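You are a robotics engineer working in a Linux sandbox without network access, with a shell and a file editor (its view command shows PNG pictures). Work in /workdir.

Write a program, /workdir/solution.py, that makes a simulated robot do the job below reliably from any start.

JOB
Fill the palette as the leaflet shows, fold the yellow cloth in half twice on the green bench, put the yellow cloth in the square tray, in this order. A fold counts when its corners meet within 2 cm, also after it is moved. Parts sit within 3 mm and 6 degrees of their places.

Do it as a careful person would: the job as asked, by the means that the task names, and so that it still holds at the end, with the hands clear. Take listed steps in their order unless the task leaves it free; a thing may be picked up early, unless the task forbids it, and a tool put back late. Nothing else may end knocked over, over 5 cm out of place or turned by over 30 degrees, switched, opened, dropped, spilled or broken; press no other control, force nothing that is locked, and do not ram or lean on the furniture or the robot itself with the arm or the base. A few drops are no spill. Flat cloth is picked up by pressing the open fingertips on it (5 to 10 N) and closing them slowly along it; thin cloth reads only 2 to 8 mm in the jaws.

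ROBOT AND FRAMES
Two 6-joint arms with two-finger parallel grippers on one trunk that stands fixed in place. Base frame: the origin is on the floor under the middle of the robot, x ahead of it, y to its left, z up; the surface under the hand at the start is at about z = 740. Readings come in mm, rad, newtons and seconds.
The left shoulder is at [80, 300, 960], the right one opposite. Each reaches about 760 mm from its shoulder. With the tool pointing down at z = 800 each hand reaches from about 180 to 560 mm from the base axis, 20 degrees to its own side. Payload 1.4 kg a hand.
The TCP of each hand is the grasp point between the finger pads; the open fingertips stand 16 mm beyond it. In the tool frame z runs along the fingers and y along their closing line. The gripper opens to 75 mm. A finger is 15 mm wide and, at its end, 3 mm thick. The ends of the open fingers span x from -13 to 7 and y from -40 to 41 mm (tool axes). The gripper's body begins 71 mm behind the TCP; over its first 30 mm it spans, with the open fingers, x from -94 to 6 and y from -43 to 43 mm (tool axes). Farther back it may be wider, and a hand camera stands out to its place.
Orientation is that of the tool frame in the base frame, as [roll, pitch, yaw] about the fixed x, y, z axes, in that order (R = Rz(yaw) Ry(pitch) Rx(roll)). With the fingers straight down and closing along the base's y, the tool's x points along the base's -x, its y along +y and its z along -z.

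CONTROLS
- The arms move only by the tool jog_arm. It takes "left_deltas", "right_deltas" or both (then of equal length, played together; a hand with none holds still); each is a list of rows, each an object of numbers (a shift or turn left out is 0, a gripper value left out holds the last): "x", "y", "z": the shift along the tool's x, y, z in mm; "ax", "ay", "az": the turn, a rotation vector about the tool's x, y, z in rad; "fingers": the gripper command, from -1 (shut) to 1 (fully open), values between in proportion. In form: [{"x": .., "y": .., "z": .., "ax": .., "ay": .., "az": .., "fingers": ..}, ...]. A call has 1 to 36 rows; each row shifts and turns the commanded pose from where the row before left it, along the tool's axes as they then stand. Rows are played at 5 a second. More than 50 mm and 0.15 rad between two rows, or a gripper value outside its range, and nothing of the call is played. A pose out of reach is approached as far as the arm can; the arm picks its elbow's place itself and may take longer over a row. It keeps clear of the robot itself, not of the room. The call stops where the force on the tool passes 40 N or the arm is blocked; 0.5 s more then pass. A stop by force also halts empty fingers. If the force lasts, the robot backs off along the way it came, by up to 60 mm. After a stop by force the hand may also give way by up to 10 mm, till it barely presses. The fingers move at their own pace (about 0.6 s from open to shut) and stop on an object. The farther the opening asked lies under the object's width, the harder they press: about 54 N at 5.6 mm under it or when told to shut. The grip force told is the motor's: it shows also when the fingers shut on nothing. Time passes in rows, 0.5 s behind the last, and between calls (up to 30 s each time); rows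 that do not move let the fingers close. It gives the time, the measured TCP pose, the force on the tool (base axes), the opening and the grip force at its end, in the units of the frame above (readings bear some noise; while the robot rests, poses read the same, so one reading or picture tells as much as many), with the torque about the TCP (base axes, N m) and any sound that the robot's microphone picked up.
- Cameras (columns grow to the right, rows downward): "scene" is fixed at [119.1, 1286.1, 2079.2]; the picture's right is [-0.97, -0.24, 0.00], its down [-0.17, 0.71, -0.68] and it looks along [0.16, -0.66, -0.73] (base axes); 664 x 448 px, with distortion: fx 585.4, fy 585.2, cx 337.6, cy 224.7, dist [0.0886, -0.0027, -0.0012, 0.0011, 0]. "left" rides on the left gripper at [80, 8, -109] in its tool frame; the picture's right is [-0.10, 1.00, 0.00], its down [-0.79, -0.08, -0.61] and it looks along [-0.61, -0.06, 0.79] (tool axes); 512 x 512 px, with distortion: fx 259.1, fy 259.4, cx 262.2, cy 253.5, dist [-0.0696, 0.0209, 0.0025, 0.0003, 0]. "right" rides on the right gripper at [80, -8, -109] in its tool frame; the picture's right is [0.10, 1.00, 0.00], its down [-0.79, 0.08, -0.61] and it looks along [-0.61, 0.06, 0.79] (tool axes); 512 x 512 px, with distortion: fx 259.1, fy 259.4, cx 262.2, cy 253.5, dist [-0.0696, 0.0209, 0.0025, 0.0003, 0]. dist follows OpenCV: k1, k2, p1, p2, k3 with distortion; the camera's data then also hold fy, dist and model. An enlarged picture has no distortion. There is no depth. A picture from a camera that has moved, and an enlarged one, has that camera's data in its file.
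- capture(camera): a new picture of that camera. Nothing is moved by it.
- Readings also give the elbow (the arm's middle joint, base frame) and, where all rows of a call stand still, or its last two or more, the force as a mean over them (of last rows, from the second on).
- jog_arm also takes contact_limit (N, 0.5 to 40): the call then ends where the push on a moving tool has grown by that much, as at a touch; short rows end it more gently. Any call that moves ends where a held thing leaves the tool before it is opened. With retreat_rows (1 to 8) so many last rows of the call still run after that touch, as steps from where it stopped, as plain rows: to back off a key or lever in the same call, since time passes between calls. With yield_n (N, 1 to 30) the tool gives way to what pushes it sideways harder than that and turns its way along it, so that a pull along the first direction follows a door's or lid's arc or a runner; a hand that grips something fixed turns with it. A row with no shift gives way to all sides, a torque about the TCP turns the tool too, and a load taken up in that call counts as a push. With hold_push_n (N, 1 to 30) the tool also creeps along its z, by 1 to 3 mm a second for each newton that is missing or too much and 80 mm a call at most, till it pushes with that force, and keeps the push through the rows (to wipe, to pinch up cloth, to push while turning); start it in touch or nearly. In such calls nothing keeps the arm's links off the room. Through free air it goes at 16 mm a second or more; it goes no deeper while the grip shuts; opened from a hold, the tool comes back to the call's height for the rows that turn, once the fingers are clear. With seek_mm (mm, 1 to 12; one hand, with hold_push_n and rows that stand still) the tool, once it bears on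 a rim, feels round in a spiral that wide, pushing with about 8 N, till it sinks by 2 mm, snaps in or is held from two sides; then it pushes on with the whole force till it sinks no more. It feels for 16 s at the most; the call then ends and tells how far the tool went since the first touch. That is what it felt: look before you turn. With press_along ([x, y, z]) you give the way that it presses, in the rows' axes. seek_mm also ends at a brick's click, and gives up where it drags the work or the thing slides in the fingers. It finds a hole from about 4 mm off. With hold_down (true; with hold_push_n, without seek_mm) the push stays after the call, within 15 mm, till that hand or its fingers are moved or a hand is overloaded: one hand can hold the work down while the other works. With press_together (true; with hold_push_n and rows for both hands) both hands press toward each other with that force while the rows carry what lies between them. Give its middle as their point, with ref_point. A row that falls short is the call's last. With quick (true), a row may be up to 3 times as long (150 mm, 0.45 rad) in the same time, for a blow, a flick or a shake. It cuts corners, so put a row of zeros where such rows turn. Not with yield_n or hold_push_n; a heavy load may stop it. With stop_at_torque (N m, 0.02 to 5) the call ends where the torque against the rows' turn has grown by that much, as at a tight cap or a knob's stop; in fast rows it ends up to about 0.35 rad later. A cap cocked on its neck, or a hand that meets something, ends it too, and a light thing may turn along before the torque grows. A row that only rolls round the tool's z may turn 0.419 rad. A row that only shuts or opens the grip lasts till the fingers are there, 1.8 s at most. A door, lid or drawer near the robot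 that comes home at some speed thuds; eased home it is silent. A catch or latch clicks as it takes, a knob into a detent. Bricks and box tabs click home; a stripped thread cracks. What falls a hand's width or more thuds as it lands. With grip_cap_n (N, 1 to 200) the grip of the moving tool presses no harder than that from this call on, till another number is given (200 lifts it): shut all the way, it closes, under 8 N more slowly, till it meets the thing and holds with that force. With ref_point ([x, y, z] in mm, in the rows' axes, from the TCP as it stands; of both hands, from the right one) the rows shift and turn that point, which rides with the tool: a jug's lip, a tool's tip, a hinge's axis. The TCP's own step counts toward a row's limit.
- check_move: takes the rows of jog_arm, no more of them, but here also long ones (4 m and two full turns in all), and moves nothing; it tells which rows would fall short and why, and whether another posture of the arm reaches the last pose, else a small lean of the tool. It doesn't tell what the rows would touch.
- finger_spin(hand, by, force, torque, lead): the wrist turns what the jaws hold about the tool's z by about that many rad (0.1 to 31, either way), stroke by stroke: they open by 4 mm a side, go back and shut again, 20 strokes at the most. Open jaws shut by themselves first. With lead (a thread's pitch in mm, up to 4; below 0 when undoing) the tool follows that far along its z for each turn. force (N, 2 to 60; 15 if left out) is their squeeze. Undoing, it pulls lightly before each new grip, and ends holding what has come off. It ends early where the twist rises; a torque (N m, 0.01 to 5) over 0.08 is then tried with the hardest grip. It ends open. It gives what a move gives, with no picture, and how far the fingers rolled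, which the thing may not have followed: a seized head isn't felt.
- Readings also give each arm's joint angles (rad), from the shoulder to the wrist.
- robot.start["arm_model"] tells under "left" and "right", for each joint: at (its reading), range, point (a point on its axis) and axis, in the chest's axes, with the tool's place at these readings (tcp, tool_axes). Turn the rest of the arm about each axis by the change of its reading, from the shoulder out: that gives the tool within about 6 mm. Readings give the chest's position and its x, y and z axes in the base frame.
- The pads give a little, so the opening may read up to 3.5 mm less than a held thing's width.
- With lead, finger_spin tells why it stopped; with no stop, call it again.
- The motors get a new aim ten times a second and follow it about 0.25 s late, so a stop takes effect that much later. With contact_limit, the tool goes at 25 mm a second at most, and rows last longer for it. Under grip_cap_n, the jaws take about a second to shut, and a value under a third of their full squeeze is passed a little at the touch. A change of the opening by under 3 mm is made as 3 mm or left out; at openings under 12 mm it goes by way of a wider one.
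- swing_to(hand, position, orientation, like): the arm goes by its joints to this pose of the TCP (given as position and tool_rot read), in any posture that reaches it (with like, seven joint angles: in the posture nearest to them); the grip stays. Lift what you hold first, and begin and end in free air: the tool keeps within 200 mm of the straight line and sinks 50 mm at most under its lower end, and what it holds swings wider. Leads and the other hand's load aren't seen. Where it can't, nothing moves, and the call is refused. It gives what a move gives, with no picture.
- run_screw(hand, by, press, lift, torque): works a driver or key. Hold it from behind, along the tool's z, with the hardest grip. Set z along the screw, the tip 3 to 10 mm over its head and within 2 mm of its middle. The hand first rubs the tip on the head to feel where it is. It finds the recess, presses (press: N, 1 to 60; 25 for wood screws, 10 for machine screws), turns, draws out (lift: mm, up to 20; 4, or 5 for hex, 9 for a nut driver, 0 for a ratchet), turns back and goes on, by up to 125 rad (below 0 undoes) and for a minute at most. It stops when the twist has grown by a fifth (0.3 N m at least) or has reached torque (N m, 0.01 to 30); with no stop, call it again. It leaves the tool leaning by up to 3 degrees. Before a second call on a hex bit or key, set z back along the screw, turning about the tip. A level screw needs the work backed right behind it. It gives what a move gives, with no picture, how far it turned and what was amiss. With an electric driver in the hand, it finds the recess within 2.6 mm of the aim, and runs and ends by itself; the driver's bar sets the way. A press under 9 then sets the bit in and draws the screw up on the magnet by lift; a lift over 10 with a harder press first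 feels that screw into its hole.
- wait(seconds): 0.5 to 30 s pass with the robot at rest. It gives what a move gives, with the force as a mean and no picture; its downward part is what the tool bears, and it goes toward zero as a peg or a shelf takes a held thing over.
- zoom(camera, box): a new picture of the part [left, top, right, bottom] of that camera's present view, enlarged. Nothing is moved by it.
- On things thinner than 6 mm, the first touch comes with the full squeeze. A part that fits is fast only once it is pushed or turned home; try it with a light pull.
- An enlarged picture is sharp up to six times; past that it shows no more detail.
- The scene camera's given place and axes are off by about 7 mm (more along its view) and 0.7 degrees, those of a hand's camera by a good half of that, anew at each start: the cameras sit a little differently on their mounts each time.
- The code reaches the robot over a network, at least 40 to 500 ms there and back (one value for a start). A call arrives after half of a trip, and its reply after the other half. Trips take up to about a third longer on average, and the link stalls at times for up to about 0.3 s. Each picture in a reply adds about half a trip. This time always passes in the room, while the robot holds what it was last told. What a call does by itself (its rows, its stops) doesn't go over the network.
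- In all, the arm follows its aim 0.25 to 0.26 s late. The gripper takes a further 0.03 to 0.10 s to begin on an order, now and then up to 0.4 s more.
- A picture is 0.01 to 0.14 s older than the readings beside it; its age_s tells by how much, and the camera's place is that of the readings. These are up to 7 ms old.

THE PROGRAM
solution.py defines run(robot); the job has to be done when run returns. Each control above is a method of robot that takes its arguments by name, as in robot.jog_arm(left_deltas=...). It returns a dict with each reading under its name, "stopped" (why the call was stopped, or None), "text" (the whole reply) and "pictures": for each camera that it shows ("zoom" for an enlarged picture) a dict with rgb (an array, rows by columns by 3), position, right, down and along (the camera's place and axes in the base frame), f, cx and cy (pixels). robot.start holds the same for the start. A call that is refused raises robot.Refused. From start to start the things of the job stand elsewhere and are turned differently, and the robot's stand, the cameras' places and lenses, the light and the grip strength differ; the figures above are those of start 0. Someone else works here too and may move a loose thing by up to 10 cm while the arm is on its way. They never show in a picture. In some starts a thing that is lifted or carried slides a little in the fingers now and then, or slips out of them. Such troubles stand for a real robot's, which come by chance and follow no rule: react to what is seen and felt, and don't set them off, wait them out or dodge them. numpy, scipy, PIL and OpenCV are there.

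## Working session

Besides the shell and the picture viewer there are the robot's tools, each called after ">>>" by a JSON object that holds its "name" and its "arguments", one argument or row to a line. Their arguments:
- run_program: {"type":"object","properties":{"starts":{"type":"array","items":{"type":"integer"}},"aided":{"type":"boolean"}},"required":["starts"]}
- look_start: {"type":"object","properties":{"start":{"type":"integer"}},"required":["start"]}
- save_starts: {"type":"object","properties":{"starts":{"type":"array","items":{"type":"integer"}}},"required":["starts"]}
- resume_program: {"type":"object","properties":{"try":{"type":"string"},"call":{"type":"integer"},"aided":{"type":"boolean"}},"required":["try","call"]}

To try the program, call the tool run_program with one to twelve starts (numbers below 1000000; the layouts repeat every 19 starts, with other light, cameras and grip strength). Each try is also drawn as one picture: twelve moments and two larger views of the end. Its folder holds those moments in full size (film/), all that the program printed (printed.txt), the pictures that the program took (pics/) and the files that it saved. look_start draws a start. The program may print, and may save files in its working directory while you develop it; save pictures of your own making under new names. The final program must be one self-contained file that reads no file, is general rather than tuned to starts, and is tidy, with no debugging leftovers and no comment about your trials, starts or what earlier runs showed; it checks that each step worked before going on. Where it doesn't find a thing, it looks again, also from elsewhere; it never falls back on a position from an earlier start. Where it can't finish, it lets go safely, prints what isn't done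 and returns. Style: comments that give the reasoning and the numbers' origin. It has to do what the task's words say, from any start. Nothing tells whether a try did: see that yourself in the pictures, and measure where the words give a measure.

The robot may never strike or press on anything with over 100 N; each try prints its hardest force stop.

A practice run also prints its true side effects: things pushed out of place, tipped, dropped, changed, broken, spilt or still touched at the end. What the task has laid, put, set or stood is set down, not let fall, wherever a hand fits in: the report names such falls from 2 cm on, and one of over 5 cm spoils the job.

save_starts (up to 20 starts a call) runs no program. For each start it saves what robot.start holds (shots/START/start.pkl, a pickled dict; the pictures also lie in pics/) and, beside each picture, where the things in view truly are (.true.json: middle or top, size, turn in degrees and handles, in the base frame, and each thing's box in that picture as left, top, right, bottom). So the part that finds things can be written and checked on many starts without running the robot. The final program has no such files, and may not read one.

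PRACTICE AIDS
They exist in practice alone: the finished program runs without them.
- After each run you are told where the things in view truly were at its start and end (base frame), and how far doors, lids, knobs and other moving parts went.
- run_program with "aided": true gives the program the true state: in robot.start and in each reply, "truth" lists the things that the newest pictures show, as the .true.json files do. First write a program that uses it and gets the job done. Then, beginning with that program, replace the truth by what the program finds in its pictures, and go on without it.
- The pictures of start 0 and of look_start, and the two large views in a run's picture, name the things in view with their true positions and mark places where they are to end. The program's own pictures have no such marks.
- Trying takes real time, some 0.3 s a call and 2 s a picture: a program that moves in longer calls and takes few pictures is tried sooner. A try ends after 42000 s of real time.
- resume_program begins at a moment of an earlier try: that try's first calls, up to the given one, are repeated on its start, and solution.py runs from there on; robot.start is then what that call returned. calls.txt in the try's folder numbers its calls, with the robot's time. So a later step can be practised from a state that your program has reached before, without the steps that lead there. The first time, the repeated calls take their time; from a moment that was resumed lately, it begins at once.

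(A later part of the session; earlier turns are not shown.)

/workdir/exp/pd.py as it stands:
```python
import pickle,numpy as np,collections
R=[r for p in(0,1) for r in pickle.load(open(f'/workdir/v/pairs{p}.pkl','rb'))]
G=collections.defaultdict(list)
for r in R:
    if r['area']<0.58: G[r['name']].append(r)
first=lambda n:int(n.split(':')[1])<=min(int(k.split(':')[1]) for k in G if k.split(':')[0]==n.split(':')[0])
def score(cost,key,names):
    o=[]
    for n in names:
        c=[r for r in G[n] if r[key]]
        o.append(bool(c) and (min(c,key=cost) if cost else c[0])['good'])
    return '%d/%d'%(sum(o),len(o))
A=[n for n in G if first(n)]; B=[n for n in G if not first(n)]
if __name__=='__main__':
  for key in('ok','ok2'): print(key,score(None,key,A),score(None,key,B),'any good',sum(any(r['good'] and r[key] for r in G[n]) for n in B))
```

```bash
cd /workdir && cat exp/dev2.py exp/dev3.py exp/e43.py; cat exp/pf.py
```

```text
# ---- dev helpers
import pickle,time,os,traceback
np.set_printoptions(precision=1,suppress=True,linewidth=200)
LOG=[]; TAG=['']; _D=dict(centre=[0,0,0],yaw=0,tilt=0,own_corners=[[0,0,0]]*4,lies_open=0,top_z=0); TRUTH={k:dict(_D) for k in ('yellow cloth','square tray','china palette','no paint')}; LIMIT=[6000,60,6500]; TROUBLES=[0]; T0=time.time()
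class Spy:
    def __init__(s,robot): s.r=robot; s.start=robot.start; s.Refused=robot.Refused; s.time=robot.start.get('time',0); s.note(robot.start); s.last=robot.start
    def note(s,r):
        for t in r.get('truth') or []:
            if 'centre' in t: TRUTH[t['name']]=t
        s.time=r.get('time',s.time); s.last=r
        if 'time' in r: s.reading=r
    def __getattr__(s,n):
        f=getattr(s.r,n)
        def g(**k):
            s.calls=s.__dict__.get('calls',0)+1
            if s.time-s.start.get('time',0)>LIMIT[0] or time.time()-T0>LIMIT[2]: raise KeyboardInterrupt('watchdog time')
            if TROUBLES[0]>LIMIT[1]: raise KeyboardInterrupt('watchdog troubles')
            r=f(**k); s.note(r)
            if 'time' in r and 'yellow cloth' in TRUTH: print(s.calls,TAG[0],r['time'],r['left_position'],r['right_position'],r['left_gripper_width'],r['right_gripper_width'],r['left_ft_force'][2],r['right_ft_force'][2],TRUTH['yellow cloth']['own_corners'],file=open('trace.txt','a'))
            odd=[x for x in r if len(x)>22 and 'joint' not in x and 'times' not in x]
            if odd or r.get('stopped'): note('  call',s.calls,n,r.get('stopped'),[(x,r[x]) for x in odd])
            return r
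        return g
_look=Rig.look
def look(self,arm,*a):
    v=_look(self,arm,*a)
    LOG.append(dict(cam=arm.name,tag=TAG[0],pic=dict(rgb=v.rgb,f=v.focal[0],fy=v.focal[1],cx=v.centre[0],cy=v.centre[1],dist=v.dist),read=v.read,width=v.width,errors=arm.errors.copy(),given=arm.given_mount,wb=arm.white_balance,
        truth={k:dict(t) for k,t in TRUTH.items()},time=self.robot.time,call=self.robot.__dict__.get('calls',0),poses={a.name:a.pose for a in self.arms},widths={a.name:a.width for a in self.arms}))
    v.index=len(LOG)-1
    return v
Rig.look=look
class Jpg:
    def __init__(s,a): s.b=cv2.imencode('.jpg',np.ascontiguousarray(a),[cv2.IMWRITE_JPEG_QUALITY,93,cv2.IMWRITE_JPEG_SAMPLING_FACTOR,cv2.IMWRITE_JPEG_SAMPLING_FACTOR_444])[1]
    def __reduce__(s): return cv2.imdecode,(s.b,1)
def save(**k): pickle.dump([dict(l,pic=dict(l['pic'],rgb=Jpg(l['pic']['rgb']))) for l in LOG],open('log.pkl','wb')); pickle.dump(k,open('state.pkl','wb'))
def true_pose(name):
    t=TRUTH[name]; return pose(t['centre'],rot_z(t['yaw']*DEG))
START=int(os.path.basename(os.getcwd()).split('start')[-1].split('_')[0]) if 'start' in os.path.basename(os.getcwd()) else -1
def scene(rig,box=None,tag=None):
    p=(rig.robot.capture(camera='scene')['pictures']['scene'] if box is None else rig.robot.zoom(camera='scene',box=box)['pictures']['zoom'])
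    LOG.append(dict(cam='scene',tag=tag or TAG[0],pic=p,truth={k:dict(t) for k,t in TRUTH.items()},time=rig.robot.time,call=rig.robot.calls))
def scene_at(rig,p,size=500,tag=None):
    c=rig.robot.start['pictures']['scene']
    q=apply(inverse(camera_pose(c)),p); u=q[:2]/q[2]*c['f']+[c['cx'],c['cy']]; h=size/2/q[2]*c['f']
    u=np.clip(u,h,[664-h,448-h]); scene(rig,[int(u[0]-h),int(u[1]-h),int(u[0]+h),int(u[1]+h)],tag)
def own(): return np.array(TRUTH['yellow cloth']['own_corners'])
STATE={}
def note(*a):
    TROUBLES[0]+=str(a[0]).startswith('TROUBLE'); print(*a,file=open('notes.txt','a'))
def pan_errs(pans):
    o=[]
    for p in pans:
        tn=min([k for k in TRUTH if 'paint' in k],key=lambda k:norm(p.middle-TRUTH[k]['centre'])); u=TRUTH[tn]
        o.append(f"{p.hue}/{tn.split()[0]} {p.middle-u['centre']} {np.arccos(p.pose[2,2])/DEG:.0f}/{u['tilt']} {p.shade:.2f}")
    return o
def report(tag):
    C=own(); t=TRUTH['yellow cloth']; D=sorted(norm(C[i]-C[j]) for i in range(4) for j in range(i))
    note(tag,C.astype(int).tolist(),'d',np.round(D).astype(int),t['lies_open'],t['top_z'])
    return D
IDX=[0,1,2,3]
_report=report
def report(tag):
    C=own()
    if tag=='  back':
        o=np.argsort(C[:,2]); h,t=sorted(o[:2],key=lambda i:-C[i,1]),sorted(o[2:],key=lambda i:-C[i,1]); IDX[:]=[h[0],t[0],t[1],h[1]]
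    if not IDX or TAG[0].startswith('round'): return _report(tag)
    C=C[IDX]; t=TRUTH['yellow cloth']; D=sorted(norm(C[i]-C[j]) for i in range(4) for j in range(i)); I=lambda v:np.round(v).astype(int).tolist()
    if D[-1]>200: note(tag,'L1',I(C[0]),'2-1',I(C[1]-C[0]),'| L4',I(C[3]),'3-4',I(C[2]-C[3]),'d',I([norm(C[1]-C[0]),norm(C[2]-C[3])]),'top',t['top_z'],'log',len(LOG))
    else: note(tag,'L1',I(C[0]),'2',I(C[1]-C[0]),'3',I(C[2]-C[0]),'4',I(C[3]-C[0]),'max',I(D[-1]),'top',t['top_z'],'log',len(LOG))
    return D
def trouble(e): note('TROUBLE',e,[(f.name,f.lineno) for f in traceback.extract_tb(e.__traceback__)][1:])
def DEV_HELD(arm): return apply(inverse(arm.pose),own()[IDX][2:]).round().astype(int).tolist()

STORY=[]
def gaps_true():
    C=own(); return sorted(norm(C[i]-C[j]) for i in range(4) for j in range(i))
def DEV_GAP(gaps):
    D=gaps_true(); report('   true'); STORY.append('%s[%s|%d]'%(TAG[0][:2],'/'.join('%.0f'%g for g in gaps),D[-1] if D[-1]<150 else D[1]))
def DEV_SEEN(F):
    c=F.cloth; f=c.frame(); TAG[0]='round' if not F.folded else 'look'; report('SEEN'); TAG[0]='look'
    note('  area %.2f'%(c.area/SIDE**2),c.whole,norm(f-np.roll(f,1,0)),'call',F.rig.robot.calls,'log',len(LOG),'t',F.rig.robot.time,'real',round(time.time()-T0))
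    for k in c.corners: note('    ',k.point[:2],'h %.0f doubt %.1f true %.0f'%(k.height,k.doubt,norm(own()[:,:2]-k.point[:2]).min()))
def _mark(cls,name,letter):
    f=getattr(cls,name)
    def g(*a,**k):
        STORY.append(letter)
        try: return f(*a,**k)
        except Disturbed: STORY.append('!'); raise
    setattr(cls,name,g)
for _n,_l in (('spread','s'),('fetch','fetch'),('open_up','open'),('fold_once','F1'),('fold_again','F2'),('put_in_tray','T')): _mark(Folder,_n,_l)
_plan=Folder.plan_room
def _plan_room(F): STORY.append('pans(t%d,r%d,tr%d)'%(F.rig.robot.time,time.time()-T0,TROUBLES[0])); _plan(F)
Folder.plan_room=_plan_room
def say(tag):
    "true corner offsets into the story"
    C=own()[IDX]; I=lambda v:','.join('%d'%round(x) for x in v); D=gaps_true(); report(tag)
    STORY.append('\n %s '%tag+('%s | %s'%(I(C[1]-C[0]),I(C[2]-C[3])) if D[-1]>150 else '%s | %s | %s = %d'%(I(C[1]-C[0]),I(C[2]-C[0]),I(C[3]-C[0]),D[-1])))
_run=run
def run(robot):
    robot=Spy(robot)
    try: _run(robot)
    except (Exception,KeyboardInterrupt) as e:
        tb=traceback.extract_tb(e.__traceback__); print('EXC',repr(e)[:150],[(f.name,f.lineno) for f in tb][1:])
    finally:
        print(' '.join(STORY),file=open('story.txt','w')); print('end gap %.0f'%gaps_true()[-1],'real',round(time.time()-T0),'t',robot.time); save()


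# ---- dev helpers
import pickle,time,os,traceback
np.set_printoptions(precision=1,suppress=True,linewidth=200)
LOG=[]; TAG=['']; _D=dict(centre=[0,0,0],yaw=0,tilt=0,own_corners=[[0,0,0]]*4,lies_open=0,top_z=0); TRUTH={k:dict(_D) for k in ('yellow cloth','square tray','china palette','no paint')}; LIMIT=[6000,60,6500]; TROUBLES=[0]; T0=time.time()
class Spy:
    def __init__(s,robot): s.r=robot; s.start=robot.start; s.Refused=robot.Refused; s.time=robot.start.get('time',0); s.note(robot.start); s.last=robot.start
    def note(s,r):
        for t in r.get('truth') or []:
            if 'centre' in t: TRUTH[t['name']]=t
        s.time=r.get('time',s.time); s.last=r
        if 'time' in r: s.reading=r
    def __getattr__(s,n):
        f=getattr(s.r,n)
        def g(**k):
            s.calls=s.__dict__.get('calls',0)+1
            if s.time-s.start.get('time',0)>LIMIT[0] or time.time()-T0>LIMIT[2]: raise KeyboardInterrupt('watchdog time')
            if TROUBLES[0]>LIMIT[1]: raise KeyboardInterrupt('watchdog troubles')
            r=f(**k); s.note(r)
            if 'time' in r and 'yellow cloth' in TRUTH: print(s.calls,TAG[0],r['time'],r['left_position'],r['right_position'],r['left_gripper_width'],r['right_gripper_width'],r['left_ft_force'][2],r['right_ft_force'][2],TRUTH['yellow cloth']['own_corners'],file=open('trace.txt','a'))
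            odd=[x for x in r if len(x)>22 and 'joint' not in x and 'times' not in x]
            if odd or r.get('stopped'): note('  call',s.calls,n,r.get('stopped'),[(x,r[x]) for x in odd])
            return r
        return g
_look=Rig.look
def look(self,arm,*a):
    v=_look(self,arm,*a)
    LOG.append(dict(cam=arm.name,tag=TAG[0],pic=dict(rgb=v.rgb,f=v.focal[0],fy=v.focal[1],cx=v.centre[0],cy=v.centre[1],dist=v.dist),read=v.read,width=v.width,errors=arm.errors.copy(),given=arm.given_mount,wb=arm.white_balance,
        truth={k:dict(t) for k,t in TRUTH.items()},time=self.robot.time,call=self.robot.__dict__.get('calls',0),poses={a.name:a.pose for a in self.arms},widths={a.name:a.width for a in self.arms}))
    v.index=len(LOG)-1
    return v
Rig.look=look
class Jpg:
    def __init__(s,a): s.b=cv2.imencode('.jpg',np.ascontiguousarray(a),[cv2.IMWRITE_JPEG_QUALITY,93,cv2.IMWRITE_JPEG_SAMPLING_FACTOR,cv2.IMWRITE_JPEG_SAMPLING_FACTOR_444])[1]
    def __reduce__(s): return cv2.imdecode,(s.b,1)
def save(**k): pickle.dump([dict(l,pic=dict(l['pic'],rgb=Jpg(l['pic']['rgb']))) for l in LOG],open('log.pkl','wb')); pickle.dump(k,open('state.pkl','wb'))
def true_pose(name):
    t=TRUTH[name]; return pose(t['centre'],rot_z(t['yaw']*DEG))
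START=int(os.path.basename(os.getcwd()).split('start')[-1].split('_')[0]) if 'start' in os.path.basename(os.getcwd()) else -1
def scene(rig,box=None,tag=None):
    p=(rig.robot.capture(camera='scene')['pictures']['scene'] if box is None else rig.robot.zoom(camera='scene',box=box)['pictures']['zoom'])
    LOG.append(dict(cam='scene',tag=tag or TAG[0],pic=p,truth={k:dict(t) for k,t in TRUTH.items()},time=rig.robot.time,call=rig.robot.calls))
def scene_at(rig,p,size=500,tag=None):
    c=rig.robot.start['pictures']['scene']
    q=apply(inverse(camera_pose(c)),p); u=q[:2]/q[2]*c['f']+[c['cx'],c['cy']]; h=size/2/q[2]*c['f']
    u=np.clip(u,h,[664-h,448-h]); scene(rig,[int(u[0]-h),int(u[1]-h),int(u[0]+h),int(u[1]+h)],tag)
def own(): return np.array(TRUTH['yellow cloth']['own_corners'])
STATE={}
def note(*a):
    TROUBLES[0]+=str(a[0]).startswith('TROUBLE'); print(*a,file=open('notes.txt','a'))
def pan_errs(pans):
    o=[]
    for p in pans:
        tn=min([k for k in TRUTH if 'paint' in k],key=lambda k:norm(p.middle-TRUTH[k]['centre'])); u=TRUTH[tn]
        o.append(f"{p.hue}/{tn.split()[0]} {p.middle-u['centre']} {np.arccos(p.pose[2,2])/DEG:.0f}/{u['tilt']} {p.shade:.2f}")
    return o
def report(tag):
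    C=own(); t=TRUTH['yellow cloth']; D=sorted(norm(C[i]-C[j]) for i in range(4) for j in range(i))
    note(tag,C.astype(int).tolist(),'d',np.round(D).astype(int),t['lies_open'],t['top_z'])
    return D
IDX=[0,1,2,3]
_report=report
def report(tag):
    C=own()
    if tag=='  back':
        o=np.argsort(C[:,2]); h,t=sorted(o[:2],key=lambda i:-C[i,1]),sorted(o[2:],key=lambda i:-C[i,1]); IDX[:]=[h[0],t[0],t[1],h[1]]
    if not IDX or TAG[0].startswith('round'): return _report(tag)
    C=C[IDX]; t=TRUTH['yellow cloth']; D=sorted(norm(C[i]-C[j]) for i in range(4) for j in range(i)); I=lambda v:np.round(v).astype(int).tolist()
    if D[-1]>200: note(tag,'L1',I(C[0]),'2-1',I(C[1]-C[0]),'| L4',I(C[3]),'3-4',I(C[2]-C[3]),'d',I([norm(C[1]-C[0]),norm(C[2]-C[3])]),'top',t['top_z'],'log',len(LOG))
    else: note(tag,'L1',I(C[0]),'2',I(C[1]-C[0]),'3',I(C[2]-C[0]),'4',I(C[3]-C[0]),'max',I(D[-1]),'top',t['top_z'],'log',len(LOG))
    return D
def trouble(e): note('TROUBLE',e,[(f.name,f.lineno) for f in traceback.extract_tb(e.__traceback__)][1:])
def DEV_HELD(arm): return apply(inverse(arm.pose),own()[IDX][2:]).round().astype(int).tolist()

STORY=[]
def gaps_true():
    C=own(); return sorted(norm(C[i]-C[j]) for i in range(4) for j in range(i))
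def DEV_GAP(gaps):
    D=gaps_true(); report('   true'); STORY.append('%s[%s|%d]'%(TAG[0][:2],'/'.join('%.0f'%g for g in gaps),D[-1] if D[-1]<150 else D[1]))
def DEV_SEEN(F):
    c=F.cloth; f=c.frame(); TAG[0]='round' if not F.folded else 'look'; report('SEEN'); TAG[0]='look'
    note('  area %.2f'%(c.area/SIDE**2),c.whole,norm(f-np.roll(f,1,0)),'call',F.rig.robot.calls,'log',len(LOG),'t',F.rig.robot.time,'real',round(time.time()-T0))
    for k in c.corners: note('    ',k.point[:2],'h %.0f doubt %.1f true %.0f'%(k.height,k.doubt,norm(own()[:,:2]-k.point[:2]).min()))
def _mark(cls,name,letter):
    f=getattr(cls,name)
    def g(*a,**k):
        STORY.append(letter)
        try: return f(*a,**k)
        except Disturbed: STORY.append('!'); raise
    setattr(cls,name,g)
for _n,_l in (('spread','s'),('fetch','fetch'),('open_up','open'),('fold_once','F1'),('fold_again','F2'),('put_in_tray','T')): _mark(Folder,_n,_l)
_plan=Folder.plan_room
def _plan_room(F): STORY.append('pans(t%d,r%d,tr%d)'%(F.rig.robot.time,time.time()-T0,TROUBLES[0])); _plan(F)
Folder.plan_room=_plan_room
def setup(robot,fresh=False):
    "rig with the calibration cached for this start"
    robot=Spy(robot); f=f'/workdir/cal/{START}.pkl'
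    if os.path.exists(f) and not fresh:
        c=pickle.load(open(f,'rb'))
        if 'left' not in robot.start.get('pictures',{}) or 'right' not in robot.start['pictures']:
            robot.start=dict(robot.wait(seconds=.5)); robot.start['pictures']={n:dict(p,rgb=np.zeros((512,512,3),'u1')) for n,p in c['pics'].items()}
        rig=Rig(robot)
        for a in rig.arms: a.given_mount=c[a.name]['given']; a.set_errors(c[a.name]['errors']); a.white_balance=c[a.name]['wb']
        return rig,c['pal']
    rig=Rig(robot); TAG[0]='cal'; pal=calibrate(rig)
    pics={n:{k:v for k,v in robot.start['pictures'][n].items() if k!='rgb'} for n in ('left','right')}
    c={a.name:dict(given=a.given_mount,errors=a.errors,wb=a.white_balance) for a in rig.arms}|dict(pal=pal,pics=pics)
    pickle.dump(c,open('cal.pkl','wb'))
    try: pickle.dump(c,open(f,'wb'))
    except Exception as e: print('cannot cache',e)
    return rig,pal
def dev_clear(F):
    "carries pans that lie in the cloth's place onto the palette"
    rig=F.rig; a=rig.left; k=0
    for n,t in list(TRUTH.items()):
        if 'paint pan' not in n or t['centre'][1]>F.place[1]+SIDE/2+32 or F.bench.grid.sample(F.bench.to_cloth,np.array([t['centre']]))[0]<1 or t['centre'][1]>F.palette[1,3]-112 and t['centre'][1]>F.place[1]+SIDE/2+20: continue
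        p=np.array(t['centre'],float); T=stance(F.bench,a,at_height(p,max(744,t['foot_top_z'][1]-12)),t['yaw']*DEG)
        if T is None: continue
        rig.move(a,above(a,BENCH+70),above(a,BENCH+70,T),shifted(T,UP*25),opening=42); rig.play({a:[T]},step=15); rig.fingers([a],0)
        rig.play({a:[above(a,BENCH+70),leaning(a,apply(F.palette,[-60+45*(k%3),25-50*(k//3),0])*[1,1,0]+UP*(BENCH+70),0),leaning(a,apply(F.palette,[-60+45*(k%3),25-50*(k//3),0])*[1,1,0]+UP*(BENCH+24),0)]}); rig.fingers([a],45); k+=1
    rig.move(a,above(a)); note('cleared',k)

RNG=np.random.default_rng(START+1000*int(os.path.basename(os.getcwd())[:3]) if START>=0 else 0)
def say(tag):
    "true corner offsets into the story"
    C=own()[IDX]; I=lambda v:','.join('%d'%round(x) for x in v); D=gaps_true(); report(tag)
    STORY.append('\n %s '%tag+('%s | %s'%(I(C[1]-C[0]),I(C[2]-C[3])) if D[-1]>150 else '%s | %s | %s = %d'%(I(C[1]-C[0]),I(C[2]-C[0]),I(C[3]-C[0]),D[-1])))
def ready(rig,pal):
    F=Folder(rig,pal); F.plan_room(); dev_clear(F); end=apply(pal,PALETTE_CORNERS)[:,1].min(); by=RIGHTMOST+SIDE/2+ROOM+4-end
    if by>9:
        G=Filler(rig,pal); G.bench=F.bench
        def chk(): 
            rig.move(rig.left,above(rig.left)); rig.robot.capture(camera='scene'); t=TRUTH['china palette']; t=t if t['centre'][0] else dict(centre=pal[:3,3]+[0,by,0],yaw=heading(pal[:3,0])/DEG); d=wrap(2*(t['yaw']*DEG-heading(pal[:3,0])))/2
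            G.palette=pose(at_height(t['centre'],PALETTE_TOP),rot_z(d)@pal[:3,:3])
        G.check_palette=chk; G.slide_palette(pal[1,3]+by); F.palette=G.palette; F.plan_room()
    F.move_tray(F.tray_aside,22,.14); return F
def until(F,done,rounds):
    for _ in range(rounds):
        if done(): return True
        try: F.advance(False)
        except Disturbed as e: trouble(e); F.put_down()
    return done()
def run(robot):
    rig=None
    try:
        rig,pal=setup(robot); main(rig,pal)
    except (Exception,KeyboardInterrupt) as e:
        tb=traceback.extract_tb(e.__traceback__); print('EXC',repr(e)[:150],[(f.name,f.lineno) for f in tb][1:])
    finally:
        print(' '.join(STORY),'| real',round(time.time()-T0),file=open('story.txt','w')); save()
# the real loop; after a success the cloth is undone and folded again
LIMIT[:]=[5000,25,3000]
def main(rig,pal):
    F=ready(rig,pal); mishaps=0; force=[False]; g=F.gap_at
    F.gap_at=lambda arm: 999 if force[0] else g(arm)
    while True:
        try:
            force[0]&=F.folded
            if F.advance(mishaps%4==3): STORY.append('\n DONE true %.0f real %d\n'%(gaps_true()[-1],time.time()-T0)); force[0]=True
            mishaps=0
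        except Disturbed as e: trouble(e); mishaps+=1; F.put_down()
__name__='x'; exec(open('/workdir/exp/pd.py').read())
import itertools
B6=[n for n in B if n[:3]=='060']
def mk(lobe,fl,long,side,head,used,way):
    def merit(r,i):
        if r['flat'][i]: return np.interp(r['doubt'][i],*fl)
        return np.interp(r['merit'][i]*30,*lobe) if r['merit'][i]>0.5 else r['merit'][i]
    return lambda r:side*max(0,r['side']-.2)+long(r['length'])-r['length']/180+head*max(0,r['head']-.4)+used*sum(r['used'])-merit(r,0)-merit(r,1)-way*r['way']+0.15*(not r['ok'])
LO={'old':([15,45],[.5,1.5]),'new':([15,24,45],[.8,1.2,1.5])}
FL={'old':([.6,2],[1.5,.6]),'new':([.3,1,2],[1.5,.9,.6]),'mid':([.4,1.2,2],[1.5,.9,.6])}
LG={'old':lambda l:4*(l>333),'new':lambda l:max(0,l-290)/28}
out=[]
for a,b,c,side,head,used,way in itertools.product(LO,FL,LG,(3.5,),(1.2,.6),(.9,.4),(.25,0,)):
    f=mk(LO[a],FL[b],LG[c],side,head,used,way); out.append((score(f,'ok2',A),score(f,'ok2',B),score(f,'ok2',B6),score(f,'ok',B),a,b,c,side,head,used,way))
print(out[0])
for o in sorted(out,key=lambda o:-(int(o[0].split('/')[0])*2+int(o[1].split('/')[0])+int(o[2].split('/')[0])))[:14]: print(*o)
```

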